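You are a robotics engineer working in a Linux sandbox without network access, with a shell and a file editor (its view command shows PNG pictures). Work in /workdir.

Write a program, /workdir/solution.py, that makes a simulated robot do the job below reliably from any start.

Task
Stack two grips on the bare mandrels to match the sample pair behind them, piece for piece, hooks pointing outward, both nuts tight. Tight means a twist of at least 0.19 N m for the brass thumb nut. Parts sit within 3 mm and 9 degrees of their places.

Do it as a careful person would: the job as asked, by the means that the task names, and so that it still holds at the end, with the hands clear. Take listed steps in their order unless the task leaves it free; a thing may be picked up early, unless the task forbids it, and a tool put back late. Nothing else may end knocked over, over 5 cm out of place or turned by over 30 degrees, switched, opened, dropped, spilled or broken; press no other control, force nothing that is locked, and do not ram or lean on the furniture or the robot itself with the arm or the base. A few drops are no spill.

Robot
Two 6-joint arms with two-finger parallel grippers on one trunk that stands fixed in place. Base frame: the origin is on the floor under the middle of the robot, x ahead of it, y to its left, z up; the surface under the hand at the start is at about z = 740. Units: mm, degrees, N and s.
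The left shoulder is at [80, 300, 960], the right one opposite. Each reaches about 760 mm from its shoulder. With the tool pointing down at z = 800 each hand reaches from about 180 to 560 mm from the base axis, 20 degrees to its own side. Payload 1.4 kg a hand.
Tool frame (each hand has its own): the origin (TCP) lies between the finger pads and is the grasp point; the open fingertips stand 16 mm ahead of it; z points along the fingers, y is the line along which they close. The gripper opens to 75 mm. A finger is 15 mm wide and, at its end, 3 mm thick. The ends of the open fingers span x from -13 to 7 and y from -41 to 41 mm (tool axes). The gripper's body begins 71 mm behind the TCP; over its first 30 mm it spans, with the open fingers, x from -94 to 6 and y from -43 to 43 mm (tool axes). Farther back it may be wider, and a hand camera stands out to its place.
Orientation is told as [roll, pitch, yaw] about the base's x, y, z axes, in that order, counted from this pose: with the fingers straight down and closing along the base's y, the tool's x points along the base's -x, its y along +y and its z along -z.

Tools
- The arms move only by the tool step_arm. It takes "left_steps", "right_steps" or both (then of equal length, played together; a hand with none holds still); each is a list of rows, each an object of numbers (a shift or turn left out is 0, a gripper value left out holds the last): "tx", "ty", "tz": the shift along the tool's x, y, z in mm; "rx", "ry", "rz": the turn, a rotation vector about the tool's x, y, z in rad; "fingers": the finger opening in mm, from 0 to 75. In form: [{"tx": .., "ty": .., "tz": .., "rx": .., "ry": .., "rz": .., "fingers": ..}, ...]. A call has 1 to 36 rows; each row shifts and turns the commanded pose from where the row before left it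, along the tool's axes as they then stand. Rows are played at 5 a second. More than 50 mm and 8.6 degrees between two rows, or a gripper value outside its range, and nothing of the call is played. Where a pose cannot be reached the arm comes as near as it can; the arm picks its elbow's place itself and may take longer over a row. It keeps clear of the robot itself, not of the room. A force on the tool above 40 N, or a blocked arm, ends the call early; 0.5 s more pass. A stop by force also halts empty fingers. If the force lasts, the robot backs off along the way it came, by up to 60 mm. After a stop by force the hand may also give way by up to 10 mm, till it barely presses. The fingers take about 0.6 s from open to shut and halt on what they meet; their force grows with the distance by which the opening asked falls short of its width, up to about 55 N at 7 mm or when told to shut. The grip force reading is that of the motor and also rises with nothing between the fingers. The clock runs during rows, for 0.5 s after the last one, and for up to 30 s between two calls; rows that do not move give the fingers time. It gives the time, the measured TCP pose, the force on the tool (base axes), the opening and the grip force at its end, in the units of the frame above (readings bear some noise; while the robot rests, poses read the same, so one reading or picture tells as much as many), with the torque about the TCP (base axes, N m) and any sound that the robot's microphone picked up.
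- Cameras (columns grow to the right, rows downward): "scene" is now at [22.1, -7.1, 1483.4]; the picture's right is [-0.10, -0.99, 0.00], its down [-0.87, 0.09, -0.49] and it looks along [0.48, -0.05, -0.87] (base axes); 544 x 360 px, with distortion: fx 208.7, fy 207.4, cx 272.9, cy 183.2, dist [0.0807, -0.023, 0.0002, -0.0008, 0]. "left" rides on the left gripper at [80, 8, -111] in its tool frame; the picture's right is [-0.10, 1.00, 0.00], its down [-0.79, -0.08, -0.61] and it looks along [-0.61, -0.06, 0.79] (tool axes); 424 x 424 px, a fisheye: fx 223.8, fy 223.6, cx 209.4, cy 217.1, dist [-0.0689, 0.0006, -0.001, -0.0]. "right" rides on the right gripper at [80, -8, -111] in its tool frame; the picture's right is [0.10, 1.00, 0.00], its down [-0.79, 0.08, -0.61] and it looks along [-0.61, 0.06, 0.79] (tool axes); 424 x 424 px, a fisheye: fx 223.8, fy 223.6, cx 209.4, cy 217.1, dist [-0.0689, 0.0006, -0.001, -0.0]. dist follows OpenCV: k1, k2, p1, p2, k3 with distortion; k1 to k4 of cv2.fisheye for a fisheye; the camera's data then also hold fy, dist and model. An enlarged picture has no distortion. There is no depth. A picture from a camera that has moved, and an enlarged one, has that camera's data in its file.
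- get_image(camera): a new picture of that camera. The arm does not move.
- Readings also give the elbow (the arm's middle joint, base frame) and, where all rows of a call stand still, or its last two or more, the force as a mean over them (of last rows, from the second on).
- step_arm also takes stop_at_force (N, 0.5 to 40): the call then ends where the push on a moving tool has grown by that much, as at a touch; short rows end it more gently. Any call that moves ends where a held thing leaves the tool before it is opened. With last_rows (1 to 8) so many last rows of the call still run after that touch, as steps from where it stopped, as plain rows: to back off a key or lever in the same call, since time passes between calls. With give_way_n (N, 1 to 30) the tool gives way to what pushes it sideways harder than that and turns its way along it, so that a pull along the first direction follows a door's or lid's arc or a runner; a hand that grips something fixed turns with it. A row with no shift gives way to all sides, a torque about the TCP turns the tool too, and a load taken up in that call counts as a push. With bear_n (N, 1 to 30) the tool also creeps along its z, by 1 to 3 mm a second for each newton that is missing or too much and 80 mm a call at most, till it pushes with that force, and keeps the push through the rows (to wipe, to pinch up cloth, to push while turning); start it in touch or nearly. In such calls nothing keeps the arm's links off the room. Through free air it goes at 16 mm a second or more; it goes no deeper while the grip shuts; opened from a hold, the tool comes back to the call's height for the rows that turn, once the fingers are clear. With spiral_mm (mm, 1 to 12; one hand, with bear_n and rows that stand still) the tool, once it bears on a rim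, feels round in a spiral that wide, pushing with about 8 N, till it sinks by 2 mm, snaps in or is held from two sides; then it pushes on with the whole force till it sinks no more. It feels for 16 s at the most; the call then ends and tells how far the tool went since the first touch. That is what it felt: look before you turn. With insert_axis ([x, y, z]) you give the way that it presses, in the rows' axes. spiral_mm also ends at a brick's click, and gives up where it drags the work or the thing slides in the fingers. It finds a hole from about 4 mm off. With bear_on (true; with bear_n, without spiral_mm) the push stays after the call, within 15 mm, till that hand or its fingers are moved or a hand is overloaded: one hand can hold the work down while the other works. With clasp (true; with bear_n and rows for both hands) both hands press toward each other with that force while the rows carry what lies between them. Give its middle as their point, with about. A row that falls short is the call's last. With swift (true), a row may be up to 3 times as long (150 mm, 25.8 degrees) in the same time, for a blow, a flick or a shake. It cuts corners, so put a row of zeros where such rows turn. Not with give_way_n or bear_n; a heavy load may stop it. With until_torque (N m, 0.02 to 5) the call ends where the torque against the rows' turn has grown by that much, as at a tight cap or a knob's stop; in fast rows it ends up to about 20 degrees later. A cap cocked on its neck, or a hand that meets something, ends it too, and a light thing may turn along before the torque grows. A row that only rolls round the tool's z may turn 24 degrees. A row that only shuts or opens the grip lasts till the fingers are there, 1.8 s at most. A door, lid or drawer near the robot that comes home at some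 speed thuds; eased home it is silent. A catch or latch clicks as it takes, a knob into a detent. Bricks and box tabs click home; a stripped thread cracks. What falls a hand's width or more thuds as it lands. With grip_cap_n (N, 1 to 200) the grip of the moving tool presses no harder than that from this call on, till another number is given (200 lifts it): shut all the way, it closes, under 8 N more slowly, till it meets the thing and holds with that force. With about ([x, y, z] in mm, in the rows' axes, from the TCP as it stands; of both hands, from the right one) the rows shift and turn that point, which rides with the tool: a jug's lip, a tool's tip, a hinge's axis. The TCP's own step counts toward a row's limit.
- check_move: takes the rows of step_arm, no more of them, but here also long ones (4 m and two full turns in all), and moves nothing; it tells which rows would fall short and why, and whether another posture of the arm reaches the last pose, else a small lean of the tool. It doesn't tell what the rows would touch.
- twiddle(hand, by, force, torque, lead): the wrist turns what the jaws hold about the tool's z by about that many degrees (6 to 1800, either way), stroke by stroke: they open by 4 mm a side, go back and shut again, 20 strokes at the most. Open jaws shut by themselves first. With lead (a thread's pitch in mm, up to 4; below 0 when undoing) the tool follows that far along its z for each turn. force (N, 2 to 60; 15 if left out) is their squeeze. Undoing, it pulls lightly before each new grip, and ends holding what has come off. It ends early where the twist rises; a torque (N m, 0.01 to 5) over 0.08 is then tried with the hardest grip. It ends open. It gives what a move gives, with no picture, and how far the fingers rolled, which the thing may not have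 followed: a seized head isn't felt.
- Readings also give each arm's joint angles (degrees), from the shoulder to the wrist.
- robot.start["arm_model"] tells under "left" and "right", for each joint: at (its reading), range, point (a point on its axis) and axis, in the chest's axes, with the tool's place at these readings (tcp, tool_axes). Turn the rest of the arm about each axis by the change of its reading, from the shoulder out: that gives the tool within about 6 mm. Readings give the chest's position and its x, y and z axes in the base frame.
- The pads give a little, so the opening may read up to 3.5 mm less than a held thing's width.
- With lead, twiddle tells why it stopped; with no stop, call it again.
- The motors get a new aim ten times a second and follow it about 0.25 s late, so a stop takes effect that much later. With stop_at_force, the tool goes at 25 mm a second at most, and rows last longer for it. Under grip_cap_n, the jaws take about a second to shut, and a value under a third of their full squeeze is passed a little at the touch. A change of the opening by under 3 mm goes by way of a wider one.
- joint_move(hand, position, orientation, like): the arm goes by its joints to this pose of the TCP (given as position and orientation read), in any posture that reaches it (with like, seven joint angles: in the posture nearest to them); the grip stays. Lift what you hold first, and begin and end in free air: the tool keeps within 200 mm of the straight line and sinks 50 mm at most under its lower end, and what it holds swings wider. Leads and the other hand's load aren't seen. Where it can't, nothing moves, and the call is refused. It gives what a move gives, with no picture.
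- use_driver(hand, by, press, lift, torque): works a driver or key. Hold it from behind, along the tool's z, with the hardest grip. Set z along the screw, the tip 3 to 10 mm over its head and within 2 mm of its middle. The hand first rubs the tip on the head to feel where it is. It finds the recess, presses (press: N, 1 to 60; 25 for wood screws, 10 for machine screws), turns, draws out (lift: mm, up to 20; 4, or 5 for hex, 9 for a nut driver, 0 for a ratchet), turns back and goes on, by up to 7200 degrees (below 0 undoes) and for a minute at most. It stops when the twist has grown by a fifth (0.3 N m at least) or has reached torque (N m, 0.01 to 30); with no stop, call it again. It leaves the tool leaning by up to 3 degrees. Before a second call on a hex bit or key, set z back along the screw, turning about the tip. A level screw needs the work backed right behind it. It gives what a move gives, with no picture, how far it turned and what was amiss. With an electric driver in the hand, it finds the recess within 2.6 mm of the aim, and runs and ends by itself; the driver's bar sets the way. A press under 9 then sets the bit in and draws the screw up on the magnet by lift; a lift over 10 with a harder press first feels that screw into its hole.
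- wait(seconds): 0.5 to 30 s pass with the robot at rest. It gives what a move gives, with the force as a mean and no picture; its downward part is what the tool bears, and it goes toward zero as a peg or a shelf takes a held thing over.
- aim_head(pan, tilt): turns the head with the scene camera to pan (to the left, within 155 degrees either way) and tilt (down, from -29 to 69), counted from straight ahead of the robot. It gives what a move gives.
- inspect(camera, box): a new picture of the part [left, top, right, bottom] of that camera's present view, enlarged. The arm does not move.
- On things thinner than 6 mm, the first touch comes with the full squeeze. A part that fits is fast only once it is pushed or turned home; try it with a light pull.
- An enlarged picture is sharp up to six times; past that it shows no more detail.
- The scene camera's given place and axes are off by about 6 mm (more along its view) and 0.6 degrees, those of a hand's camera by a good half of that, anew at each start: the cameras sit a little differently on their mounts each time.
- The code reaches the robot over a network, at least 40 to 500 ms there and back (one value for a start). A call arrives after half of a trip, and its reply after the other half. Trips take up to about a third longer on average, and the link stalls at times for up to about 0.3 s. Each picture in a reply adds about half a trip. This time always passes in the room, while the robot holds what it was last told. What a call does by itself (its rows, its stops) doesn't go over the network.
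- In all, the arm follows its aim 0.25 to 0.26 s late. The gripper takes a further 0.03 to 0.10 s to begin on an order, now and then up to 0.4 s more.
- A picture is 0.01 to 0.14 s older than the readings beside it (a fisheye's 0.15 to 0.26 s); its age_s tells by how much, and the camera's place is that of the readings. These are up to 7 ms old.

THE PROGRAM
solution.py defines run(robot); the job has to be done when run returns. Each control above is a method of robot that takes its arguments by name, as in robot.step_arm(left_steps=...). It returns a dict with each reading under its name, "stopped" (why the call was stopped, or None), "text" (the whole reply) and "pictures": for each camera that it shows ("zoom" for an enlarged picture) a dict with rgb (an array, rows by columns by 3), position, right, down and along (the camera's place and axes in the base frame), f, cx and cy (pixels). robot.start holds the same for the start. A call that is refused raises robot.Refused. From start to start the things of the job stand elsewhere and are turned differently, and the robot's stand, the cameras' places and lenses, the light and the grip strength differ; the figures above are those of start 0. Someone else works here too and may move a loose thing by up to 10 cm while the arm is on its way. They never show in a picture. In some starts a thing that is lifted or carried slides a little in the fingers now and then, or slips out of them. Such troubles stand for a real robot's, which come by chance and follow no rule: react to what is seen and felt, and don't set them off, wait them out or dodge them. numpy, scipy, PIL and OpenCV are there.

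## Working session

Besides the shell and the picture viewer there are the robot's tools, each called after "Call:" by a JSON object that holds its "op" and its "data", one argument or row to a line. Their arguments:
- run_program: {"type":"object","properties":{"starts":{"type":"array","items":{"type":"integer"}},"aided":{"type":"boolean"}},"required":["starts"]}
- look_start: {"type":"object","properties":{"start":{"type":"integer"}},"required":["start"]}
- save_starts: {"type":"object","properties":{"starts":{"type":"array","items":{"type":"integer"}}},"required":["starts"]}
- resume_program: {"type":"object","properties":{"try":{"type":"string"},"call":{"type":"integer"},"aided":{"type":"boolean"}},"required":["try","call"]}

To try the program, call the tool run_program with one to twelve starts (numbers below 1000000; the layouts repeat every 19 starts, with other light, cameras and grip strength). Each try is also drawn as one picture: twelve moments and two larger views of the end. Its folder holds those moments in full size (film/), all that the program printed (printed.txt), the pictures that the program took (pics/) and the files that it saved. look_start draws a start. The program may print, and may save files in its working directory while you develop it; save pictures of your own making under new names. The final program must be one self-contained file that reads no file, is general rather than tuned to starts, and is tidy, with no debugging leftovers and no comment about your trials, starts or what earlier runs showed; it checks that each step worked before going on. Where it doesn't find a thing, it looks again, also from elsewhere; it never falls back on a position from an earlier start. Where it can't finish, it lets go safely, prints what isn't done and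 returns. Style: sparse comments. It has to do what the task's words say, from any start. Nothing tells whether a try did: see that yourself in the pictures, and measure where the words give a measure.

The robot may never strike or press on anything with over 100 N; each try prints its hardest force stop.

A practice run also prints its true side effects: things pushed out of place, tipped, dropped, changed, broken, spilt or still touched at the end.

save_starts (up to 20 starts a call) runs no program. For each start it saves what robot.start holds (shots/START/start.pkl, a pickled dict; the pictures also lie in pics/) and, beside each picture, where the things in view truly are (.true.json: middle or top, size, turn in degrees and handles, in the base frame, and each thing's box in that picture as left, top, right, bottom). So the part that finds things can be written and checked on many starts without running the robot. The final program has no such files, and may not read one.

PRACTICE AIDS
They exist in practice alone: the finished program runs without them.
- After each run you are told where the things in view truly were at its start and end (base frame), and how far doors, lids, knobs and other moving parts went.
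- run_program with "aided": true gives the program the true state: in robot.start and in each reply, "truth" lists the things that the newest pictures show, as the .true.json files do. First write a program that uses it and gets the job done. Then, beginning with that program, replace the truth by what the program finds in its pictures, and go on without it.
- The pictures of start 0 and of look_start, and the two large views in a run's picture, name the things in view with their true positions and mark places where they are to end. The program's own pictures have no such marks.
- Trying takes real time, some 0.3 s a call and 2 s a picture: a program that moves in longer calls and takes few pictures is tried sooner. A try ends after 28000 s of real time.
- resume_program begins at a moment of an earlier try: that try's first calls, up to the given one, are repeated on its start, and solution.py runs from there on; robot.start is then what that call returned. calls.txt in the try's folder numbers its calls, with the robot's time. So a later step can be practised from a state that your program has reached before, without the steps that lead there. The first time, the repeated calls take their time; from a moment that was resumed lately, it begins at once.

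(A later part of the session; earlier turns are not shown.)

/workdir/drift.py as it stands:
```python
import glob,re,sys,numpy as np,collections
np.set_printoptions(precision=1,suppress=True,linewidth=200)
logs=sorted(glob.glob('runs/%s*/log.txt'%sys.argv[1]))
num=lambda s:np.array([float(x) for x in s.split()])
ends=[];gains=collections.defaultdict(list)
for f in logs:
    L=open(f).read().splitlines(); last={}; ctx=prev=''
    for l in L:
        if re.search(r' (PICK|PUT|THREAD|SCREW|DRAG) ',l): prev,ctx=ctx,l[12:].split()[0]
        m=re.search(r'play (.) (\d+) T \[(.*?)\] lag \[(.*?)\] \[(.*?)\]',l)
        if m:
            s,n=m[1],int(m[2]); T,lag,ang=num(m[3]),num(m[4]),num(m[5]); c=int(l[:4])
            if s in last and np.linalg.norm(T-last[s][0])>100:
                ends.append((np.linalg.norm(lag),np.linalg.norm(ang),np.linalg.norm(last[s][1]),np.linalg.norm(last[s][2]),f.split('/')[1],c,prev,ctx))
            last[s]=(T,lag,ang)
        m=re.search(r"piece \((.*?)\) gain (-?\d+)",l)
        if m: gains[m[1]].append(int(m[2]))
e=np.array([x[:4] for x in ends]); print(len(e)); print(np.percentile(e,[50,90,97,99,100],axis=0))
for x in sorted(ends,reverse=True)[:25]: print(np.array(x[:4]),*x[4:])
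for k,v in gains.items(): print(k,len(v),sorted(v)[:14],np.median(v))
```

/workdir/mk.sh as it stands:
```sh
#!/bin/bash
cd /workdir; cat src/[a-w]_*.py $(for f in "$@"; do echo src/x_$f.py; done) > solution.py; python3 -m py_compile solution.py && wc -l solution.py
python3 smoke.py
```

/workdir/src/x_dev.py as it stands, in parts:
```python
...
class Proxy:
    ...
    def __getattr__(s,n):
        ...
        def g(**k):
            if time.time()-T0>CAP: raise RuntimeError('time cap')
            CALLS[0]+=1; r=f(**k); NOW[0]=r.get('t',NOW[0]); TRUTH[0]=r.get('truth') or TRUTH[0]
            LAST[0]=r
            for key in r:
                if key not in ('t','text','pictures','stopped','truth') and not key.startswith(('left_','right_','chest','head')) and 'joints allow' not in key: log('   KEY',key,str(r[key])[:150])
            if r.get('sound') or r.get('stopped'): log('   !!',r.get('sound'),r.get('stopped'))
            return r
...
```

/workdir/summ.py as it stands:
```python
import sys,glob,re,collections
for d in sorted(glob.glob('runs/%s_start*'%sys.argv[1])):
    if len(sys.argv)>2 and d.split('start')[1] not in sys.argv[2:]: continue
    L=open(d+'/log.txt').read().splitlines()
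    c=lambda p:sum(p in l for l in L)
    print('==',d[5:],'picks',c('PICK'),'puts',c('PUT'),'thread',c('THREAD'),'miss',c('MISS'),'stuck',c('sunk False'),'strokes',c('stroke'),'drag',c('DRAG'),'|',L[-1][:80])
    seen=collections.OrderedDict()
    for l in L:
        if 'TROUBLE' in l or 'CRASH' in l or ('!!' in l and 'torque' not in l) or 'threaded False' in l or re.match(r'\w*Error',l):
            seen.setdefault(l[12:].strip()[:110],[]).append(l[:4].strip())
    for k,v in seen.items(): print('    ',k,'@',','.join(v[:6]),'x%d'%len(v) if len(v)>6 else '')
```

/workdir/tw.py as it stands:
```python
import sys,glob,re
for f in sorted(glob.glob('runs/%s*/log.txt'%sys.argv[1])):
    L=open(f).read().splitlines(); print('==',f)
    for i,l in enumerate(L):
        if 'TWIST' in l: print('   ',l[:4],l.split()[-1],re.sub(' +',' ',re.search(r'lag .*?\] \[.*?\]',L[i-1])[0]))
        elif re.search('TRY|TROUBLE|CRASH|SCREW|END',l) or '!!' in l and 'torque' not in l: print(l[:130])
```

```bash
cd /workdir && export OMP_NUM_THREADS=1 && sed -i "s/('left_','right_','chest','head')) and 'joints allow' not in key/('left_','right_','chest','head','taken','stopped in','arm_model')) and 'times;' not in key and 'joints allow' not in key/" src/x_dev.py && ./mk.sh run dev go | head -4
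```

```text
2422 solution.py
undefined: set()
unknown attrs: set()
smoke ok
```

Call:
{"op": "run_program", "data": {
  "starts": [102,103,104,105,106,107,108,109,110,111,112,113],
  "aided": true
}}

```text
start 102: the program ran to its end; ended at 1992 s after 915 calls; force stops 0; side effects: none; picture: runs/050_start102/film.png
truly, at the start (base frame, mm): brass ferrule middle [555.0, 349.0, 748.0], turned -10.0 degrees; black horn ring middle [474.0, -33.0, 744.0], turned -48.0 degrees; white bone ring middle [571.0, 208.0, 744.0], turned 126.0 degrees; dark grip block middle [341.0, -209.0, 760.0], turned 15.0 degrees; white bone ring middle [544.0, -108.0, 744.0], turned 38.0 degrees; black horn ring middle [520.0, 472.0, 744.0], turned 25.0 degrees; dark hooked pommel middle [364.0, 263.0, 756.0], turned -172.0 degrees; brass end ring middle [400.0, 23.0, 744.0], turned 32.0 degrees; steel ferrule middle [552.0, 287.0, 748.0], turned -57.0 degrees; red resin ring middle [368.0, 159.0, 744.0], turned 115.0 degrees; pale grip block middle [678.0, 335.0, 754.0], turned 61.0 degrees; black horn ring middle [604.0, 51.0, 744.0], turned -141.0 degrees; pale grip block middle [347.0, 402.0, 754.0], turned 10.0 degrees; red resin ring middle [364.0, -83.0, 744.0], turned 158.0 degrees; pale hooked pommel middle [374.0, 493.0, 756.0], turned -139.0 degrees; brass thumb nut middle [601.0, -141.0, 746.0], turned 61.0 degrees
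truly, at the end (base frame, mm): brass ferrule middle [495.0, 160.0, 764.0], turned -90.0 degrees; black horn ring middle [495.0, 40.0, 812.0], turned -90.0 degrees; white bone ring middle [495.0, 160.0, 784.0], turned 90.0 degrees; dark grip block middle [495.0, 160.0, 808.0], turned 90.0 degrees; white bone ring middle [495.0, 160.0, 832.0], turned 90.0 degrees; black horn ring middle [495.0, 160.0, 776.0], turned -92.0 degrees; dark hooked pommel middle [495.0, 172.0, 860.0], turned 90.0 degrees; brass end ring middle [495.0, 161.0, 880.0], turned -90.0 degrees; steel ferrule middle [495.0, 40.0, 764.0], turned -89.0 degrees; red resin ring middle [495.0, 40.0, 776.0], turned 90.0 degrees; pale grip block middle [495.0, 40.0, 830.0], turned 90.0 degrees; black horn ring middle [495.0, 160.0, 840.0], turned -90.0 degrees; pale grip block middle [495.0, 40.0, 794.0], turned 91.0 degrees; red resin ring middle [495.0, 40.0, 848.0], turned 92.0 degrees; pale hooked pommel middle [495.0, 28.0, 868.0], turned -91.0 degrees; brass thumb nut middle [495.0, 40.0, 890.0], turned 18.0 degrees

start 103: the program ran to its end; ended at 1622 s after 909 calls; force stops 0; side effects: none; picture: runs/050_start103/film.png
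truly, at the start (base frame, mm): brass ferrule middle [470.0, 172.0, 748.0], turned 29.0 degrees; black horn ring middle [558.0, -434.0, 744.0], turned 31.0 degrees; white bone ring middle [574.0, -22.0, 744.0], turned 67.0 degrees; dark grip block middle [360.0, -209.0, 760.0], turned 176.0 degrees; white bone ring middle [307.0, -90.0, 744.0], turned -168.0 degrees; black horn ring middle [640.0, 354.0, 744.0], turned 39.0 degrees; dark hooked pommel middle [643.0, 191.0, 756.0], turned -85.0 degrees; brass end ring middle [417.0, -258.0, 744.0], turned 89.0 degrees; steel ferrule middle [568.0, 269.0, 748.0], turned -41.0 degrees; red resin ring middle [371.0, -152.0, 744.0], turned -159.0 degrees; pale grip block middle [320.0, 241.0, 754.0], turned 68.0 degrees; black horn ring middle [674.0, -155.0, 744.0], turned 64.0 degrees; pale grip block middle [386.0, 69.0, 754.0], turned 79.0 degrees; red resin ring middle [381.0, -372.0, 744.0], turned -131.0 degrees; pale hooked pommel middle [568.0, 144.0, 756.0], turned -100.0 degrees; brass thumb nut middle [531.0, -229.0, 746.0], turned 47.0 degrees
truly, at the end (base frame, mm): brass ferrule middle [495.0, 60.0, 764.0], turned -90.0 degrees; black horn ring middle [495.0, -60.0, 812.0], turned 89.0 degrees; white bone ring middle [495.0, 60.0, 832.0], turned 90.0 degrees; dark grip block middle [495.0, 60.0, 808.0], turned -91.0 degrees; white bone ring middle [495.0, 60.0, 784.0], turned 90.0 degrees; black horn ring middle [495.0, 60.0, 776.0], turned -90.0 degrees; dark hooked pommel middle [495.0, 73.0, 860.0], turned 90.0 degrees; brass end ring middle [495.0, 61.0, 880.0], turned 90.0 degrees; steel ferrule middle [495.0, -60.0, 764.0], turned -90.0 degrees; red resin ring middle [495.0, -60.0, 776.0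], turned -91.0 degrees; pale grip block middle [495.0, -59.0, 830.0], turned 89.0 degrees; black horn ring middle [495.0, 60.0, 840.0], turned 90.0 degrees; pale grip block middle [495.0, -60.0, 794.0], turned 89.0 degrees; red resin ring middle [495.0, -60.0, 848.0], turned -91.0 degrees; pale hooked pommel middle [495.0, -72.0, 868.0], turned -88.0 degrees; brass thumb nut middle [495.0, -60.0, 890.0], turned 42.0 degrees

start 104: the program ran to its end; ended at 1756 s after 958 calls; force stops 0; side effects: none; picture: runs/050_start104/film.png
truly, at the start (base frame, mm): brass ferrule middle [295.0, 302.0, 748.0], turned -137.0 degrees; black horn ring middle [601.0, -33.0, 744.0], turned -176.0 degrees; white bone ring middle [349.0, 235.0, 744.0], turned -15.0 degrees; dark grip block middle [772.0, -269.0, 760.0], turned 18.0 degrees; white bone ring middle [376.0, -255.0, 744.0], turned -176.0 degrees; black horn ring middle [426.0, 246.0, 744.0], turned 48.0 degrees; dark hooked pommel middle [418.0, 116.0, 756.0], turned -143.0 degrees; brass end ring middle [478.0, -218.0, 744.0], turned -38.0 degrees; steel ferrule middle [545.0, 140.0, 748.0], turned 157.0 degrees; red resin ring middle [334.0, -95.0, 744.0], turned -114.0 degrees; pale grip block middle [631.0, 200.0, 754.0], turned 113.0 degrees; black horn ring middle [594.0, -515.0, 744.0], turned 65.0 degrees; pale grip block middle [405.0, -180.0, 754.0], turned -168.0 degrees; red resin ring middle [546.0, -183.0, 744.0], turned 18.0 degrees; pale hooked pommel middle [540.0, 258.0, 756.0], turned -158.0 degrees; brass thumb nut middle [458.0, -315.0, 746.0], turned 96.0 degrees
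truly, at the end (base frame, mm): brass ferrule middle [495.0, 10.0, 764.0], turned 91.0 degrees; black horn ring middle [495.0, -110.0, 812.0], turned -91.0 degrees; white bone ring middle [495.0, 10.0, 784.0], turned -90.0 degrees; dark grip block middle [495.0, 10.0, 808.0], turned 89.0 degrees; white bone ring middle [495.0, 10.0, 832.0], turned -92.0 degrees; black horn ring middle [495.0, 10.0, 776.0], turned -89.0 degrees; dark hooked pommel middle [496.0, 22.0, 860.0], turned 87.0 degrees; brass end ring middle [495.0, 11.0, 880.0], turned 86.0 degrees; steel ferrule middle [495.0, -110.0, 764.0], turned 90.0 degrees; red resin ring middle [495.0, -110.0, 776.0], turned -91.0 degrees; pale grip block middle [495.0, -110.0, 830.0], turned 90.0 degrees; black horn ring middle [495.0, 10.0, 840.0], turned 88.0 degrees; pale grip block middle [495.0, -110.0, 794.0], turned -91.0 degrees; red resin ring middle [495.0, -110.0, 848.0], turned 90.0 degrees; pale hooked pommel middle [495.0, -122.0, 868.0], turned -88.0 degrees; brass thumb nut middle [495.0, -110.0, 890.0], turned 96.0 degrees

start 105: the program ran to its end; ended at 1935 s after 871 calls; force stops 0; side effects: none; picture: runs/050_start105/film.png
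truly, at the start (base frame, mm): brass ferrule middle [599.0, 227.0, 748.0], turned -68.0 degrees; black horn ring middle [567.0, -236.0, 744.0], turned 108.0 degrees; white bone ring middle [350.0, 171.0, 744.0], turned 106.0 degrees; dark grip block middle [334.0, -76.0, 760.0], turned -10.0 degrees; white bone ring middle [462.0, -228.0, 744.0], turned -94.0 degrees; black horn ring middle [461.0, 296.0, 744.0], turned -8.0 degrees; dark hooked pommel middle [422.0, 71.0, 756.0], turned 77.0 degrees; brass end ring middle [290.0, -262.0, 744.0], turned -39.0 degrees; steel ferrule middle [682.0, 239.0, 748.0], turned 68.0 degrees; red resin ring middle [530.0, -349.0, 744.0], turned -105.0 degrees; pale grip block middle [543.0, 371.0, 754.0], turned 5.0 degrees; black horn ring middle [613.0, -21.0, 744.0], turned 21.0 degrees; pale grip block middle [455.0, 180.0, 754.0], turned 0.0 degrees; red resin ring middle [580.0, 68.0, 744.0], turned -177.0 degrees; pale hooked pommel middle [282.0, 261.0, 756.0], turned 22.0 degrees; brass thumb nut middle [644.0, -279.0, 746.0], turned -122.0 degrees
truly, at the end (base frame, mm): brass ferrule middle [495.0, 110.0, 764.0], turned -91.0 degrees; black horn ring middle [495.0, 110.0, 840.0], turned -90.0 degrees; white bone ring middle [495.0, 110.0, 784.0], turned 89.0 degrees; dark grip block middle [495.0, 110.0, 808.0], turned -90.0 degrees; white bone ring middle [495.0, 110.0, 832.0], turned -90.0 degrees; black horn ring middle [495.0, 110.0, 776.0], turned -89.0 degrees; dark hooked pommel middle [495.0, 122.0, 860.0], turned 90.0 degrees; brass end ring middle [496.0, 111.0, 880.0], turned 90.0 degrees; steel ferrule middle [495.0, -10.0, 764.0], turned 90.0 degrees; red resin ring middle [495.0, -9.0, 776.0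], turned -91.0 degrees; pale grip block middle [495.0, -10.0, 794.0], turned -91.0 degrees; black horn ring middle [495.0, -10.0, 812.0], turned 89.0 degrees; pale grip block middle [495.0, -10.0, 830.0], turned 90.0 degrees; red resin ring middle [495.0, -10.0, 848.0], turned 89.0 degrees; pale hooked pommel middle [496.0, -22.0, 868.0], turned -87.0 degrees; brass thumb nut middle [495.0, 110.0, 890.0], turned 166.0 degrees

start 106: the program ran to its end; ended at 1741 s after 918 calls; force stops 0; side effects: none; picture: runs/050_start106/film.png
truly, at the start (base frame, mm): brass ferrule middle [435.0, 330.0, 748.0], turned 167.0 degrees; black horn ring middle [547.0, 147.0, 744.0], turned -160.0 degrees; white bone ring middle [362.0, -43.0, 744.0], turned 180.0 degrees; dark grip block middle [413.0, -274.0, 760.0], turned -174.0 degrees; white bone ring middle [533.0, -231.0, 744.0], turned 100.0 degrees; black horn ring middle [477.0, 404.0, 744.0], turned -163.0 degrees; dark hooked pommel middle [565.0, -112.0, 756.0], turned 109.0 degrees; brass end ring middle [546.0, 42.0, 744.0], turned 90.0 degrees; steel ferrule middle [586.0, 273.0, 748.0], turned 52.0 degrees; red resin ring middle [397.0, -117.0, 744.0], turned -92.0 degrees; pale grip block middle [759.0, 259.0, 754.0], turned -115.0 degrees; black horn ring middle [595.0, -467.0, 744.0], turned 17.0 degrees; pale grip block middle [402.0, 96.0, 754.0], turned 11.0 degrees; red resin ring middle [350.0, -394.0, 744.0], turned 57.0 degrees; pale hooked pommel middle [428.0, 193.0, 756.0], turned 12.0 degrees; brass thumb nut middle [601.0, -238.0, 746.0], turned -85.0 degrees
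truly, at the end (base frame, mm): brass ferrule middle [495.0, 60.0, 764.0], turned 91.0 degrees; black horn ring middle [495.0, 60.0, 840.0], turned 90.0 degrees; white bone ring middle [495.0, 60.0, 784.0], turned 89.0 degrees; dark grip block middle [495.0, 60.0, 808.0], turned -91.0 degrees; white bone ring middle [495.0, 60.0, 832.0], turned -90.0 degrees; black horn ring middle [495.0, 60.0, 776.0], turned 89.0 degrees; dark hooked pommel middle [495.0, 72.0, 860.0], turned 91.0 degrees; brass end ring middle [495.0, 60.0, 880.0], turned 89.0 degrees; steel ferrule middle [495.0, -60.0, 764.0], turned -89.0 degrees; red resin ring middle [495.0, -60.0, 776.0], turned -89.0 degrees; pale grip block middle [495.0, -60.0, 830.0], turned -89.0 degrees; black horn ring middle [495.0, -60.0, 812.0], turned 93.0 degrees; pale grip block middle [495.0, -60.0, 794.0], turned 91.0 degrees; red resin ring middle [495.0, -60.0, 848.0], turned 90.0 degrees; pale hooked pommel middle [496.0, -72.0, 868.0], turned -87.0 degrees; brass thumb nut middle [495.0, 60.0, 890.0], turned -155.0 degrees

start 107: the program ran to its end; ended at 1658 s after 892 calls; force stops 0; side effects: none; picture: runs/050_start107/film.png
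truly, at the start (base frame, mm): brass ferrule middle [376.0, 9.0, 748.0], turned -68.0 degrees; black horn ring middle [418.0, -143.0, 744.0], turned -164.0 degrees; white bone ring middle [578.0, 72.0, 744.0], turned -170.0 degrees; dark grip block middle [342.0, -230.0, 760.0], turned -179.0 degrees; white bone ring middle [430.0, -325.0, 744.0], turned 113.0 degrees; black horn ring middle [393.0, 444.0, 744.0], turned -30.0 degrees; dark hooked pommel middle [311.0, 73.0, 756.0], turned 77.0 degrees; brass end ring middle [716.0, -270.0, 744.0], turned -118.0 degrees; steel ferrule middle [595.0, 218.0, 748.0], turned 74.0 degrees; red resin ring middle [525.0, -278.0, 744.0], turned -143.0 degrees; pale grip block middle [448.0, 335.0, 754.0], turned -132.0 degrees; black horn ring middle [401.0, -454.0, 744.0], turned 175.0 degrees; pale grip block middle [314.0, 328.0, 754.0], turned 31.0 degrees; red resin ring middle [421.0, -74.0, 744.0], turned -62.0 degrees; pale hooked pommel middle [491.0, 178.0, 756.0], turned 51.0 degrees; brass thumb nut middle [421.0, -221.0, 746.0], turned -97.0 degrees
truly, at the end (base frame, mm): brass ferrule middle [495.0, 60.0, 764.0], turned -90.0 degrees; black horn ring middle [495.0, 60.0, 840.0], turned -91.0 degrees; white bone ring middle [495.0, 60.0, 832.0], turned 90.0 degrees; dark grip block middle [495.0, 60.0, 808.0], turned -90.0 degrees; white bone ring middle [495.0, 60.0, 784.0], turned -90.0 degrees; black horn ring middle [495.0, 60.0, 776.0], turned -90.0 degrees; dark hooked pommel middle [495.0, 72.0, 860.0], turned 90.0 degrees; brass end ring middle [495.0, 61.0, 880.0], turned -90.0 degrees; steel ferrule middle [495.0, -60.0, 764.0], turned 90.0 degrees; red resin ring middle [495.0, -60.0,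 776.0], turned -90.0 degrees; pale grip block middle [495.0, -60.0, 794.0], turned 90.0 degrees; black horn ring middle [495.0, -60.0, 812.0], turned -91.0 degrees; pale grip block middle [495.0, -60.0, 830.0], turned -92.0 degrees; red resin ring middle [495.0, -60.0, 848.0], turned -92.0 degrees; pale hooked pommel middle [495.0, -72.0, 868.0], turned -89.0 degrees; brass thumb nut middle [495.0, -60.0, 890.0], turned -89.0 degrees

start 108: the program ran to its end; ended at 1928 s after 1061 calls; force stops 0; side effects: none; picture: runs/050_start108/film.png
truly, at the start (base frame, mm): brass ferrule middle [649.0, 405.0, 748.0], turned 123.0 degrees; black horn ring middle [443.0, -155.0, 744.0], turned 172.0 degrees; white bone ring middle [426.0, 356.0, 744.0], turned -10.0 degrees; dark grip block middle [626.0, -88.0, 760.0], turned 2.0 degrees; white bone ring middle [498.0, -475.0, 744.0], turned 61.0 degrees; black horn ring middle [460.0, 218.0, 744.0], turned -116.0 degrees; dark hooked pommel middle [509.0, 435.0, 756.0], turned -55.0 degrees; brass end ring middle [777.0, -189.0, 744.0], turned -53.0 degrees; steel ferrule middle [406.0, 254.0, 748.0], turned 1.0 degrees; red resin ring middle [472.0, -284.0, 744.0], turned 48.0 degrees; pale grip block middle [469.0, 283.0, 754.0], turned 145.0 degrees; black horn ring middle [381.0, 54.0, 744.0], turned 106.0 degrees; pale grip block middle [540.0, 172.0, 754.0], turned 119.0 degrees; red resin ring middle [350.0, -262.0, 744.0], turned -59.0 degrees; pale hooked pommel middle [604.0, 281.0, 756.0], turned 165.0 degrees; brass thumb nut middle [633.0, -263.0, 746.0], turned -2.0 degrees
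truly, at the end (base frame, mm): brass ferrule middle [495.0, 60.0, 764.0], turned 90.0 degrees; black horn ring middle [495.0, 60.0, 840.0], turned 90.0 degrees; white bone ring middle [495.0, 60.0, 784.0], turned -90.0 degrees; dark grip block middle [495.0, 60.0, 808.0], turned -90.0 degrees; white bone ring middle [495.0, 60.0, 832.0], turned 90.0 degrees; black horn ring middle [495.0, 60.0, 776.0], turned 90.0 degrees; dark hooked pommel middle [495.0, 72.0, 860.0], turned 90.0 degrees; brass end ring middle [495.0, 60.0, 880.0], turned -90.0 degrees; steel ferrule middle [495.0, -60.0, 764.0], turned -91.0 degrees; red resin ring middle [495.0, -60.0, 776.0], turned 91.0 degrees; pale grip block middle [495.0, -60.0, 794.0], turned 90.0 degrees; black horn ring middle [495.0, -60.0, 812.0], turned 90.0 degrees; pale grip block middle [495.0, -60.0, 830.0], turned 90.0 degrees; red resin ring middle [495.0, -60.0, 848.0], turned 93.0 degrees; pale hooked pommel middle [496.0, -72.0, 868.0], turned -87.0 degrees; brass thumb nut middle [495.0, 60.0, 890.0], turned -56.0 degrees

start 109: the program ran to its end; ended at 1533 s after 913 calls; force stops 0; side effects: none; picture: runs/050_start109/film.png
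truly, at the start (base frame, mm): brass ferrule middle [388.0, 285.0, 748.0], turned 166.0 degrees; black horn ring middle [387.0, -74.0, 744.0], turned 37.0 degrees; white bone ring middle [609.0, 101.0, 744.0], turned -157.0 degrees; dark grip block middle [376.0, -252.0, 760.0], turned 131.0 degrees; white bone ring middle [335.0, -153.0, 744.0], turned -118.0 degrees; black horn ring middle [534.0, 515.0, 744.0], turned -104.0 degrees; dark hooked pommel middle [610.0, -97.0, 756.0], turned -141.0 degrees; brass end ring middle [547.0, 134.0, 744.0], turned -117.0 degrees; steel ferrule middle [374.0, 78.0, 748.0], turned -71.0 degrees; red resin ring middle [485.0, -88.0, 744.0], turned 68.0 degrees; pale grip block middle [353.0, 437.0, 754.0], turned 82.0 degrees; black horn ring middle [476.0, -237.0, 744.0], turned 29.0 degrees; pale grip block middle [741.0, 248.0, 754.0], turned 117.0 degrees; red resin ring middle [507.0, -410.0, 744.0], turned 60.0 degrees; pale hooked pommel middle [514.0, 363.0, 756.0], turned -101.0 degrees; brass thumb nut middle [634.0, -251.0, 746.0], turned -92.0 degrees
truly, at the end (base frame, mm): brass ferrule middle [495.0, 110.0, 764.0], turned 90.0 degrees; black horn ring middle [495.0, 110.0, 840.0], turned -91.0 degrees; white bone ring middle [495.0, 110.0, 832.0], turned 89.0 degrees; dark grip block middle [495.0, 110.0, 808.0], turned 88.0 degrees; white bone ring middle [495.0, 110.0, 784.0], turned -90.0 degrees; black horn ring middle [495.0, 110.0, 776.0], turned 90.0 degrees; dark hooked pommel middle [495.0, 122.0, 860.0], turned 90.0 degrees; brass end ring middle [494.0, 110.0, 880.0], turned 90.0 degrees; steel ferrule middle [495.0, -10.0, 764.0], turned -90.0 degrees; red resin ring middle [495.0, -10.0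, 848.0], turned 90.0 degrees; pale grip block middle [495.0, -10.0, 794.0], turned -91.0 degrees; black horn ring middle [495.0, -10.0, 812.0], turned 90.0 degrees; pale grip block middle [495.0, -10.0, 830.0], turned 90.0 degrees; red resin ring middle [495.0, -10.0, 776.0], turned 91.0 degrees; pale hooked pommel middle [495.0, -22.0, 868.0], turned -88.0 degrees; brass thumb nut middle [495.0, 110.0, 890.0], turned -165.0 degrees

start 110: the program ran to its end; ended at 1733 s after 921 calls; force stops 0; side effects: none; picture: runs/050_start110/film.png
truly, at the start (base frame, mm): brass ferrule middle [435.0, 409.0, 748.0], turned -97.0 degrees; black horn ring middle [644.0, -56.0, 744.0], turned -123.0 degrees; white bone ring middle [554.0, -259.0, 744.0], turned -95.0 degrees; dark grip block middle [450.0, -291.0, 760.0], turned -178.0 degrees; white bone ring middle [350.0, -100.0, 744.0], turned 105.0 degrees; black horn ring middle [295.0, 151.0, 744.0], turned -40.0 degrees; dark hooked pommel middle [502.0, 158.0, 756.0], turned -28.0 degrees; brass end ring middle [514.0, -367.0, 744.0], turned 9.0 degrees; steel ferrule middle [503.0, 254.0, 748.0], turned 108.0 degrees; red resin ring middle [300.0, -396.0, 744.0], turned 164.0 degrees; pale grip block middle [375.0, 123.0, 754.0], turned -44.0 degrees; black horn ring middle [595.0, -173.0, 744.0], turned -60.0 degrees; pale grip block middle [411.0, -45.0, 754.0], turned -127.0 degrees; red resin ring middle [383.0, -255.0, 744.0], turned 21.0 degrees; pale hooked pommel middle [431.0, 347.0, 756.0], turned -170.0 degrees; brass thumb nut middle [700.0, -345.0, 746.0], turned -85.0 degrees
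truly, at the end (base frame, mm): brass ferrule middle [495.0, 10.0, 764.0], turned 90.0 degrees; black horn ring middle [495.0, 10.0, 776.0], turned -92.0 degrees; white bone ring middle [495.0, 10.0, 832.0], turned -92.0 degrees; dark grip block middle [495.0, 10.0, 808.0], turned -91.0 degrees; white bone ring middle [495.0, 10.0, 784.0], turned 88.0 degrees; black horn ring middle [495.0, -110.0, 812.0], turned -90.0 degrees; dark hooked pommel middle [496.0, 23.0, 860.0], turned 87.0 degrees; brass end ring middle [495.0, 11.0, 880.0], turned 88.0 degrees; steel ferrule middle [495.0, -110.0, 764.0], turned 90.0 degrees; red resin ring middle [495.0, -110.0, 848.0], turned -91.0 degrees; pale grip block middle [495.0, -110.0, 830.0], turned -91.0 degrees; black horn ring middle [495.0, 10.0, 840.0], turned -92.0 degrees; pale grip block middle [495.0, -110.0, 794.0], turned -91.0 degrees; red resin ring middle [495.0, -110.0, 776.0], turned 90.0 degrees; pale hooked pommel middle [495.0, -122.0, 868.0], turned -88.0 degrees; brass thumb nut middle [495.0, 10.0, 890.0], turned -82.0 degrees

start 111: the program ran to its end; ended at 1515 s after 871 calls; force stops 0; side effects: none; picture: runs/050_start111/film.png
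truly, at the start (base frame, mm): brass ferrule middle [542.0, 451.0, 748.0], turned -128.0 degrees; black horn ring middle [417.0, 194.0, 744.0], turned 139.0 degrees; white bone ring middle [618.0, 24.0, 744.0], turned 108.0 degrees; dark grip block middle [388.0, -39.0, 760.0], turned 38.0 degrees; white bone ring middle [602.0, -265.0, 744.0], turned 146.0 degrees; black horn ring middle [400.0, 285.0, 744.0], turned -35.0 degrees; dark hooked pommel middle [376.0, 553.0, 756.0], turned 178.0 degrees; brass end ring middle [493.0, -148.0, 744.0], turned -161.0 degrees; steel ferrule middle [413.0, 106.0, 748.0], turned 108.0 degrees; red resin ring middle [512.0, -68.0, 744.0], turned -101.0 degrees; pale grip block middle [334.0, 355.0, 754.0], turned 143.0 degrees; black horn ring middle [346.0, 104.0, 744.0], turned 44.0 degrees; pale grip block middle [546.0, 283.0, 754.0], turned -173.0 degrees; red resin ring middle [307.0, -91.0, 744.0], turned -39.0 degrees; pale hooked pommel middle [489.0, 360.0, 756.0], turned -89.0 degrees; brass thumb nut middle [382.0, -282.0, 746.0], turned -97.0 degrees
truly, at the end (base frame, mm): brass ferrule middle [495.0, 160.0, 764.0], turned 90.0 degrees; black horn ring middle [495.0, 160.0, 840.0], turned 87.0 degrees; white bone ring middle [495.0, 160.0, 832.0], turned 89.0 degrees; dark grip block middle [495.0, 160.0, 808.0], turned -91.0 degrees; white bone ring middle [495.0, 160.0, 784.0], turned -90.0 degrees; black horn ring middle [495.0, 160.0, 776.0], turned -90.0 degrees; dark hooked pommel middle [496.0, 172.0, 860.0], turned 85.0 degrees; brass end ring middle [495.0, 161.0, 880.0], turned -98.0 degrees; steel ferrule middle [495.0, 40.0, 764.0], turned 90.0 degrees; red resin ring middle [495.0, 40.0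, 776.0], turned -91.0 degrees; pale grip block middle [495.0, 40.0, 830.0], turned 89.0 degrees; black horn ring middle [495.0, 40.0, 812.0], turned 90.0 degrees; pale grip block middle [495.0, 40.0, 794.0], turned 90.0 degrees; red resin ring middle [495.0, 40.0, 848.0], turned -90.0 degrees; pale hooked pommel middle [495.0, 27.0, 868.0], turned -91.0 degrees; brass thumb nut middle [495.0, 40.0, 890.0], turned -136.0 degrees

start 112: the program ran to its end; ended at 1682 s after 970 calls; force stops 0; side effects: none; picture: runs/050_start112/film.png
truly, at the start (base frame, mm): brass ferrule middle [270.0, 164.0, 748.0], turned -7.0 degrees; black horn ring middle [631.0, 158.0, 744.0], turned 161.0 degrees; white bone ring middle [564.0, 22.0, 744.0], turned -14.0 degrees; dark grip block middle [596.0, -333.0, 760.0], turned 31.0 degrees; white bone ring middle [403.0, -56.0, 744.0], turned 52.0 degrees; black horn ring middle [707.0, 226.0, 744.0], turned 97.0 degrees; dark hooked pommel middle [555.0, 138.0, 756.0], turned 83.0 degrees; brass end ring middle [720.0, -226.0, 744.0], turned 155.0 degrees; steel ferrule middle [449.0, 390.0, 748.0], turned -144.0 degrees; red resin ring middle [518.0, -119.0, 744.0], turned -70.0 degrees; pale grip block middle [465.0, 482.0, 754.0], turned 81.0 degrees; black horn ring middle [294.0, -196.0, 744.0], turned 163.0 degrees; pale grip block middle [560.0, 328.0, 754.0], turned -63.0 degrees; red resin ring middle [456.0, -196.0, 744.0], turned -29.0 degrees; pale hooked pommel middle [573.0, 243.0, 756.0], turned -132.0 degrees; brass thumb nut middle [575.0, -238.0, 746.0], turned -61.0 degrees
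truly, at the end (base frame, mm): brass ferrule middle [495.0, 110.0, 764.0], turned -90.0 degrees; black horn ring middle [495.0, 110.0, 840.0], turned 90.0 degrees; white bone ring middle [495.0, 110.0, 832.0], turned -90.0 degrees; dark grip block middle [495.0, 110.0, 808.0], turned 90.0 degrees; white bone ring middle [495.0, 110.0, 784.0], turned 90.0 degrees; black horn ring middle [495.0, -10.0, 812.0], turned 90.0 degrees; dark hooked pommel middle [495.0, 123.0, 860.0], turned 91.0 degrees; brass end ring middle [495.0, 112.0, 880.0], turned 90.0 degrees; steel ferrule middle [495.0, -10.0, 764.0], turned 90.0 degrees; red resin ring middle [495.0, -9.0, 848.0], turned -91.0 degrees; pale grip block middle [495.0, -10.0, 794.0], turned -90.0 degrees; black horn ring middle [495.0, 110.0, 776.0], turned -91.0 degrees; pale grip block middle [495.0, -10.0, 830.0], turned -90.0 degrees; red resin ring middle [495.0, -10.0, 776.0], turned 90.0 degrees; pale hooked pommel middle [495.0, -22.0, 868.0], turned -88.0 degrees; brass thumb nut middle [495.0, -10.0, 890.0], turned -139.0 degrees

start 113: the program ran to its end; ended at 1606 s after 881 calls; force stops 0; side effects: none; picture: runs/050_start113/film.png
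truly, at the start (base frame, mm): brass ferrule middle [710.0, 230.0, 748.0], turned -144.0 degrees; black horn ring middle [270.0, -413.0, 744.0], turned -129.0 degrees; white bone ring middle [531.0, 226.0, 744.0], turned -61.0 degrees; dark grip block middle [601.0, -125.0, 760.0], turned 141.0 degrees; white bone ring middle [377.0, -222.0, 744.0], turned -104.0 degrees; black horn ring middle [404.0, 153.0, 744.0], turned 141.0 degrees; dark hooked pommel middle [290.0, 290.0, 756.0], turned -102.0 degrees; brass end ring middle [460.0, -235.0, 744.0], turned -173.0 degrees; steel ferrule middle [467.0, 321.0, 748.0], turned -114.0 degrees; red resin ring middle [418.0, -143.0, 744.0], turned -172.0 degrees; pale grip block middle [583.0, 132.0, 754.0], turned -178.0 degrees; black horn ring middle [537.0, -489.0, 744.0], turned -52.0 degrees; pale grip block middle [391.0, 28.0, 754.0], turned 40.0 degrees; red resin ring middle [618.0, 73.0, 744.0], turned -58.0 degrees; pale hooked pommel middle [564.0, -45.0, 756.0], turned -56.0 degrees; brass thumb nut middle [466.0, -348.0, 746.0], turned 36.0 degrees
truly, at the end (base frame, mm): brass ferrule middle [495.0, 10.0, 764.0], turned 90.0 degrees; black horn ring middle [495.0, -110.0, 812.0], turned -90.0 degrees; white bone ring middle [495.0, 10.0, 784.0], turned -91.0 degrees; dark grip block middle [495.0, 10.0, 808.0], turned 89.0 degrees; white bone ring middle [495.0, 10.0, 832.0], turned -94.0 degrees; black horn ring middle [495.0, 10.0, 776.0], turned 89.0 degrees; dark hooked pommel middle [496.0, 23.0, 860.0], turned 86.0 degrees; brass end ring middle [495.0, 9.0, 880.0], turned -96.0 degrees; steel ferrule middle [495.0, -110.0, 764.0], turned -89.0 degrees; red resin ring middle [495.0,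 -110.0, 776.0], turned -90.0 degrees; pale grip block middle [495.0, -110.0, 830.0], turned 89.0 degrees; black horn ring middle [495.0, 10.0, 840.0], turned 86.0 degrees; pale grip block middle [495.0, -110.0, 794.0], turned 90.0 degrees; red resin ring middle [495.0, -110.0, 848.0], turned -91.0 degrees; pale hooked pommel middle [495.0, -123.0, 868.0], turned -91.0 degrees; brass thumb nut middle [495.0, 10.0, 890.0], turned 51.0 degrees
```

```bash
cd /workdir; export OMP_NUM_THREADS=1; python3 summ.py 050 2>&1 | tail -80; echo; python3 tw.py 050 2>&1 | tail -60
```

```text
== 050_start102 picks 25 puts 8 thread 17 miss 2 stuck 0 strokes 34 drag 0 |  915 1990.2 END real 2108 [(9, True), (8, True)]
     TROUBLE the brass nut is not seen on its mandrel @ 398 
== 050_start103 picks 26 puts 9 thread 18 miss 5 stuck 0 strokes 33 drag 0 |  909 1621.6 END real 1833 [(9, True), (8, True)]
     threaded False @ 46 
== 050_start104 picks 30 puts 8 thread 19 miss 3 stuck 0 strokes 35 drag 0 |  958 1755.5 END real 1968 [(9, True), (8, True)]
     TROUBLE the red ring is not where it was @ 91 
     !! None stopped in row 9 (left hand): the held thing left the tool; the commanded pose is now the measured one @ 738 
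     TROUBLE the left arm stopped: stopped in row 9 (left hand): the held thing left the tool; the commanded pose i @ 738 
     !! None stopped in row 1 (left hand): the held thing left the tool; the commanded pose is now the measured one @ 761 
     TROUBLE the left arm stopped: stopped in row 1 (left hand): the held thing left the tool; the commanded pose i @ 761 
== 050_start105 picks 27 puts 10 thread 17 miss 2 stuck 0 strokes 34 drag 0 |  871 1933.1 END real 2030 [(9, True), (8, True)]
== 050_start106 picks 24 puts 7 thread 18 miss 2 stuck 0 strokes 33 drag 1 |  918 1740.4 END real 2321 [(9, True), (8, True)]
     TROUBLE the red ring is not seen on its mandrel @ 291 
     TROUBLE the left arm stopped: it fell short @ 440 
== 050_start107 picks 28 puts 10 thread 17 miss 0 stuck 0 strokes 38 drag 0 |  892 1657.5 END real 1818 [(9, True), (8, True)]
== 050_start108 picks 32 puts 9 thread 17 miss 13 stuck 0 strokes 36 drag 5 | 1061 1927.7 END real 2132 [(9, True), (8, True)]
     TROUBLE the pale short block is not where it was @ 155 
     TROUBLE the brass ring is not where it was @ 795 
== 050_start109 picks 24 puts 6 thread 17 miss 2 stuck 0 strokes 38 drag 1 |  913 1532.8 END real 1750 [(9, True), (8, True)]
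     !! None stopped in row 5 (left hand): the held thing left the tool; the commanded pose is now the measured one @ 47 
     TROUBLE the left arm stopped: stopped in row 5 (left hand): the held thing left the tool; the commanded pose i @ 47 
== 050_start110 picks 26 puts 9 thread 17 miss 5 stuck 0 strokes 34 drag 0 |  921 1731.6 END real 1885 [(9, True), (8, True)]
== 050_start111 picks 23 puts 5 thread 18 miss 6 stuck 0 strokes 34 drag 0 |  871 1514.8 END real 1718 [(9, True), (8, True)]
     TROUBLE the white ring is not where it was @ 83 
     threaded False @ 345 
== 050_start112 picks 29 puts 9 thread 18 miss 5 stuck 0 strokes 35 drag 0 |  970 1681.9 END real 1884 [(9, True), (8, True)]
     TROUBLE the black ring is not where it was @ 140 
     !! None stopped in row 1 (left hand): the held thing left the tool; the commanded pose is now the measured one @ 430 
     TROUBLE the left arm stopped: stopped in row 1 (left hand): the held thing left the tool; the commanded pose i @ 430 
== 050_start113 picks 26 puts 7 thread 17 miss 3 stuck 0 strokes 35 drag 0 |  881 1605.9 END real 1789 [(9, True), (8, True)]
     TROUBLE the black ring is not between the fingers @ 611 

    1045 True lag [0.2 0.8 1.9] [-0.2 0. -0.1]
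    1054 True lag [1.1 1. 2.1] [-0.4 -0.1 0.2]
1061 1927.7 END real 2132 [(9, True), (8, True)]
== runs/050_start109/log.txt
  47  111.4    !! None stopped in row 5 (left hand): the held thing left the tool; the commanded pose is now the measured one
  47  111.4 TROUBLE the left arm stopped: stopped in row 5 (left hand): the held thing left the tool; the commanded pose is now th
 407  664.9 SCREW left left (25, 45, -90)
     505 True lag [0.3 0.5 0.9] [-0.1 -0.3 -0.3]
     514 True lag [ 0.3 -0.9 0.5] [-0.3 -0.1 -0.1]
     523 True lag [1.3 0.2 1.8] [-0. -0.1 0.2]
 762 1266.5 SCREW right right (35, 90, -25)
     887 True lag [0.5 1.7 1.1] [ 0.1 -0.2 0.1]
     897 True lag [-1. -0.2 1.5] [-0. 0.1 -0.1]
     906 True lag [-1.1 -0.1 1.3] [-0.1 -0.2 -0.2]
 913 1532.8 END real 1750 [(9, True), (8, True)]
== runs/050_start110/log.txt
 382  646.3 SCREW right right (20, 95, -50)
     468 True lag [0.6 0.3 2.1] [ 0.1 -0.5 -0.3]
     478 True lag [-1.2 0.4 1.8] [-0. -0.6 0.1]
     487 True lag [0.6 0.9 1.8] [-0.2 -0.3 -0.2]
 799 1455.4 SCREW left left (35, 30, -95)
     893 True lag [1.1 1.2 2.3] [-0.3 -0.4 -0.2]
     905 True lag [0.7 1.4 1.7] [-0.4 -0.1 -0. ]
     914 True lag [0.6 1.6 1.6] [-0.3 0.2 -0.2]
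 921 1731.6 END real 1885 [(9, True), (8, True)]
== runs/050_start111/log.txt
  83  156.6 TROUBLE the white ring is not where it was
 407  686.3 SCREW left right (35, 30, -95)
     505 True lag [-0.5 0.6 1.5] [-0.1 -0.1 -0.2]
     514 True lag [2. 2. 3.1] [-0.4 -0.1 0.2]
     527 True lag [1.3 1.6 0.4] [-0.1 0.1 -0.2]
 758 1265.8 SCREW left left (20, 55, -90)
     844 True lag [-0.4 0.4 1. ] [-0.3 -0.2 -0.3]
     853 True lag [ 0.7 -0.7 2.5] [-0.2 -0.3 -0.1]
     864 True lag [0.4 0.5 0.8] [-0.3 -0.2 -0.3]
 871 1514.8 END real 1718 [(9, True), (8, True)]
== runs/050_start112/log.txt
 140  238.2 TROUBLE the black ring is not where it was
 430  716.4    !! None stopped in row 1 (left hand): the held thing left the tool; the commanded pose is now the measured one
 430  716.4 TROUBLE the left arm stopped: stopped in row 1 (left hand): the held thing left the tool; the commanded pose is now th
 527  866.0 SCREW left left (15, 55, -95)
     616 True lag [-0.2 -0.1 1.7] [-0.5 -0.1 -0.1]
     625 True lag [ 0.2 -1.4 2.2] [-0.3 -0.2 -0.2]
     635 True lag [ 0.1 -1. 2.3] [-0.5 -0.6 -0.2]
 831 1400.0 SCREW right right (35, 100, -30)
     944 True lag [-0.8 1.5 2.2] [-0. -0.2 -0.2]
     954 True lag [-0.5 0.8 0.7] [ 0. -0.3 0. ]
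     963 True lag [-1.1 -0.2 1.4] [ 0.1 -0.3 -0.1]
 970 1681.9 END real 1884 [(9, True), (8, True)]
== runs/050_start113/log.txt
 330  555.8 SCREW right right (25, 95, -45)
     410 True lag [0.2 1.2 1.9] [ 0. -0.2 -0.1]
     419 True lag [-0.6 1.7 1.3] [ 0. -0.1 0.1]
     429 True lag [-1. 1.6 1. ] [ 0.2 -0.3 0.1]
 611 1087.5 TROUBLE the black ring is not between the fingers
 738 1319.6 SCREW left left (35, 25, -95)
     856 True lag [-0. 0.6 1.3] [-0.2 0.2 -0.1]
     865 True lag [-0.2 -0.3 1.8] [-0.2 -0.3 -0.3]
     874 True lag [-0.5 1.1 1.3] [-0.2 -0.2 -0.1]
 881 1605.9 END real 1789 [(9, True), (8, True)]
```

```bash
cd /workdir; cat mk.sh; wc -l src/*; ls; python3 drift.py 050 2>&1 | tail -40
```

```text
#!/bin/bash
cd /workdir; cat src/[a-w]_*.py $(for f in "$@"; do echo src/x_$f.py; done) > solution.py; python3 -m py_compile solution.py && wc -l solution.py
python3 smoke.py
   156 src/a_geom.py
    57 src/b_cam.py
   156 src/c_shape.py
   210 src/d_fit.py
    69 src/e_scene.py
   222 src/e_things.py
   223 src/f_arm.py
   148 src/g_room.py
   348 src/h_plan.py
   187 src/i_bench.py
   340 src/j_hand.py
   172 src/k_job.py
    33 src/x_base.py
    25 src/x_cal.py
    15 src/x_chk.py
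    37 src/x_close.py
   116 src/x_dev.py
    58 src/x_drop.py
    58 src/x_exp.py
    18 src/x_flip.py
    19 src/x_flipsome.py
    34 src/x_four.py
    23 src/x_fric.py
     7 src/x_go.py
    23 src/x_grip.py
     9 src/x_hand.py
    95 src/x_lib.py
    26 src/x_log.py
    21 src/x_nut.py
   117 src/x_one.py
    20 src/x_retw.py
    35 src/x_retw2.py
    34 src/x_retw3.py
    11 src/x_run.py
    13 src/x_slip.py
    23 src/x_survey.py
    18 src/x_t2.py
    39 src/x_three.py
    13 src/x_tq.py
    43 src/x_two.py
    13 src/x_wrist.py
  3284 total
__pycache__
all.py
cams005.pkl
col.pkl
dev.py
drift.py
ed.py
endmont.py
ev.py
fake.py
fing.pkl
fing2.pkl
incid.py
k0.py
k1.py
k10.py
k11.py
k12.py
k13.py
k14.py
k15.py
k16.py
k17.py
k18.py
k19.py
k2.py
k20.py
k21.py
k22.py
k23.py
k24.py
k25.py
k26.py
k27.py
k28.py
k29.py
k3.py
k30.py
k31.py
k32.py
k4.py
k40.py
k41.py
k42.py
k43.py
k44.py
k45.py
k46.py
k47.py
k48.py
k49.py
k5.py
k50.py
k51.py
k52.py
k53.py
k54.py
k55.py
k56.py
k57.py
k6.py
k7.py
k8.py
k9.py
lg.sh
mk.sh
mont.py
old
pics
row.py
runs
shots
smoke.py
solution.py
src
start0
summ.py
tw.py
twstat.py
v
 [ 4.2  0.7  6.7  0.8]
 [ 5.1  0.9  8.3  1. ]
 [ 5.9  1.   9.4  1.3]
 [15.4  2.4 29.3  6.7]]
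[15.4  2.4 11.6  1. ] 050_start108 903 PICK THREAD
[8.2 0.3 4.9 0.7] 050_start106 437 PICK THREAD
[8.1 1.4 8.4 1.1] 050_start109 738 PICK THREAD
[7.  0.9 8.  0.6] 050_start106 748 PICK THREAD
[6.5 1.6 9.  1.3] 050_start110 782 PICK THREAD
[6.1 0.8 1.2 0.2] 050_start107 421 PICK THREAD
[6.1 0.4 0.9 0.6] 050_start111 667 THREAD PICK
[6.1 0.7 2.7 0.5] 050_start112 134 THREAD PICK
[6.  0.5 3.2 0.5] 050_start110 772 THREAD PICK
[5.9 1.4 6.5 0.8] 050_start102 756 PICK THREAD
[5.9 1.2 8.7 0.9] 050_start108 367 PICK THREAD
[5.7 0.4 5.8 0.5] 050_start104 124 PICK THREAD
[5.7 0.7 4.7 0.3] 050_start112 754 PICK PUT
[5.6 1.  6.  0.4] 050_start113 578 PICK THREAD
[5.6 0.4 1.7 0.2] 050_start107 176 THREAD PICK
[5.6 0.5 4.9 0.5] 050_start110 103 PICK THREAD
[5.5 0.7 1.3 0.4] 050_start110 339 THREAD PICK
[5.3 0.5 6.2 0.7] 050_start107 331 PICK THREAD
[5.3 0.5 4.1 0.3] 050_start113 486 PICK THREAD
[5.3 0.5 3.  0.6] 050_start102 769 THREAD PICK
[5.3 0.6 1.1 0.2] 050_start105 233 THREAD PICK
[5.2 0.3 2.2 0.5] 050_start104 102 PICK PICK
[5.2 0.5 3.7 0.4] 050_start105 423 THREAD PICK
[5.2 0.5 2.3 0.2] 050_start106 383 THREAD PICK
[5.2 0.7 3.  0.4] 050_start110 77 PICK PUT
'brass', 'ferrule' 12 [14, 17, 17, 17, 18, 18, 19, 19, 22, 22, 25, 27] 18.5
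'black', 'ring' 36 [12, 13, 15, 16, 16, 18, 19, 19, 20, 20, 20, 20, 21, 21] 24.0
'white', 'ring' 24 [19, 22, 26, 28, 28, 29, 30, 31, 32, 33, 34, 35, 37, 38] 36.0
'steel', 'ferrule' 12 [15, 18, 19, 20, 20, 21, 21, 22, 23, 25, 27, 29] 21.0
'red', 'ring' 48 [-1, 0, 0, 0, 0, 0, 0, 0, 0, 0, 0, 0, 0, 0] 20.5
'dark', 'long block' 12 [24, 28, 37, 45, 48, 49, 52, 55, 57, 59, 61, 69] 50.5
'dark', 'pommel' 12 [22, 36, 44, 49, 49, 50, 51, 54, 57, 64, 69, 69] 50.5
'brass', 'ring' 12 [8, 8, 14, 15, 17, 18, 18, 19, 26, 27, 31, 34] 18.0
'brass', 'nut' 48 [-3, 0, 0, 0, 0, 0, 0, 0, 0, 0, 0, 0, 0, 0] 36.5
'pale', 'short block' 24 [20, 25, 28, 28, 29, 31, 32, 33, 33, 34, 34, 35, 36, 36] 35.5
'pale', 'pommel' 12 [25, 26, 30, 31, 32, 36, 55, 62, 66, 66, 67, 67] 45.5
```

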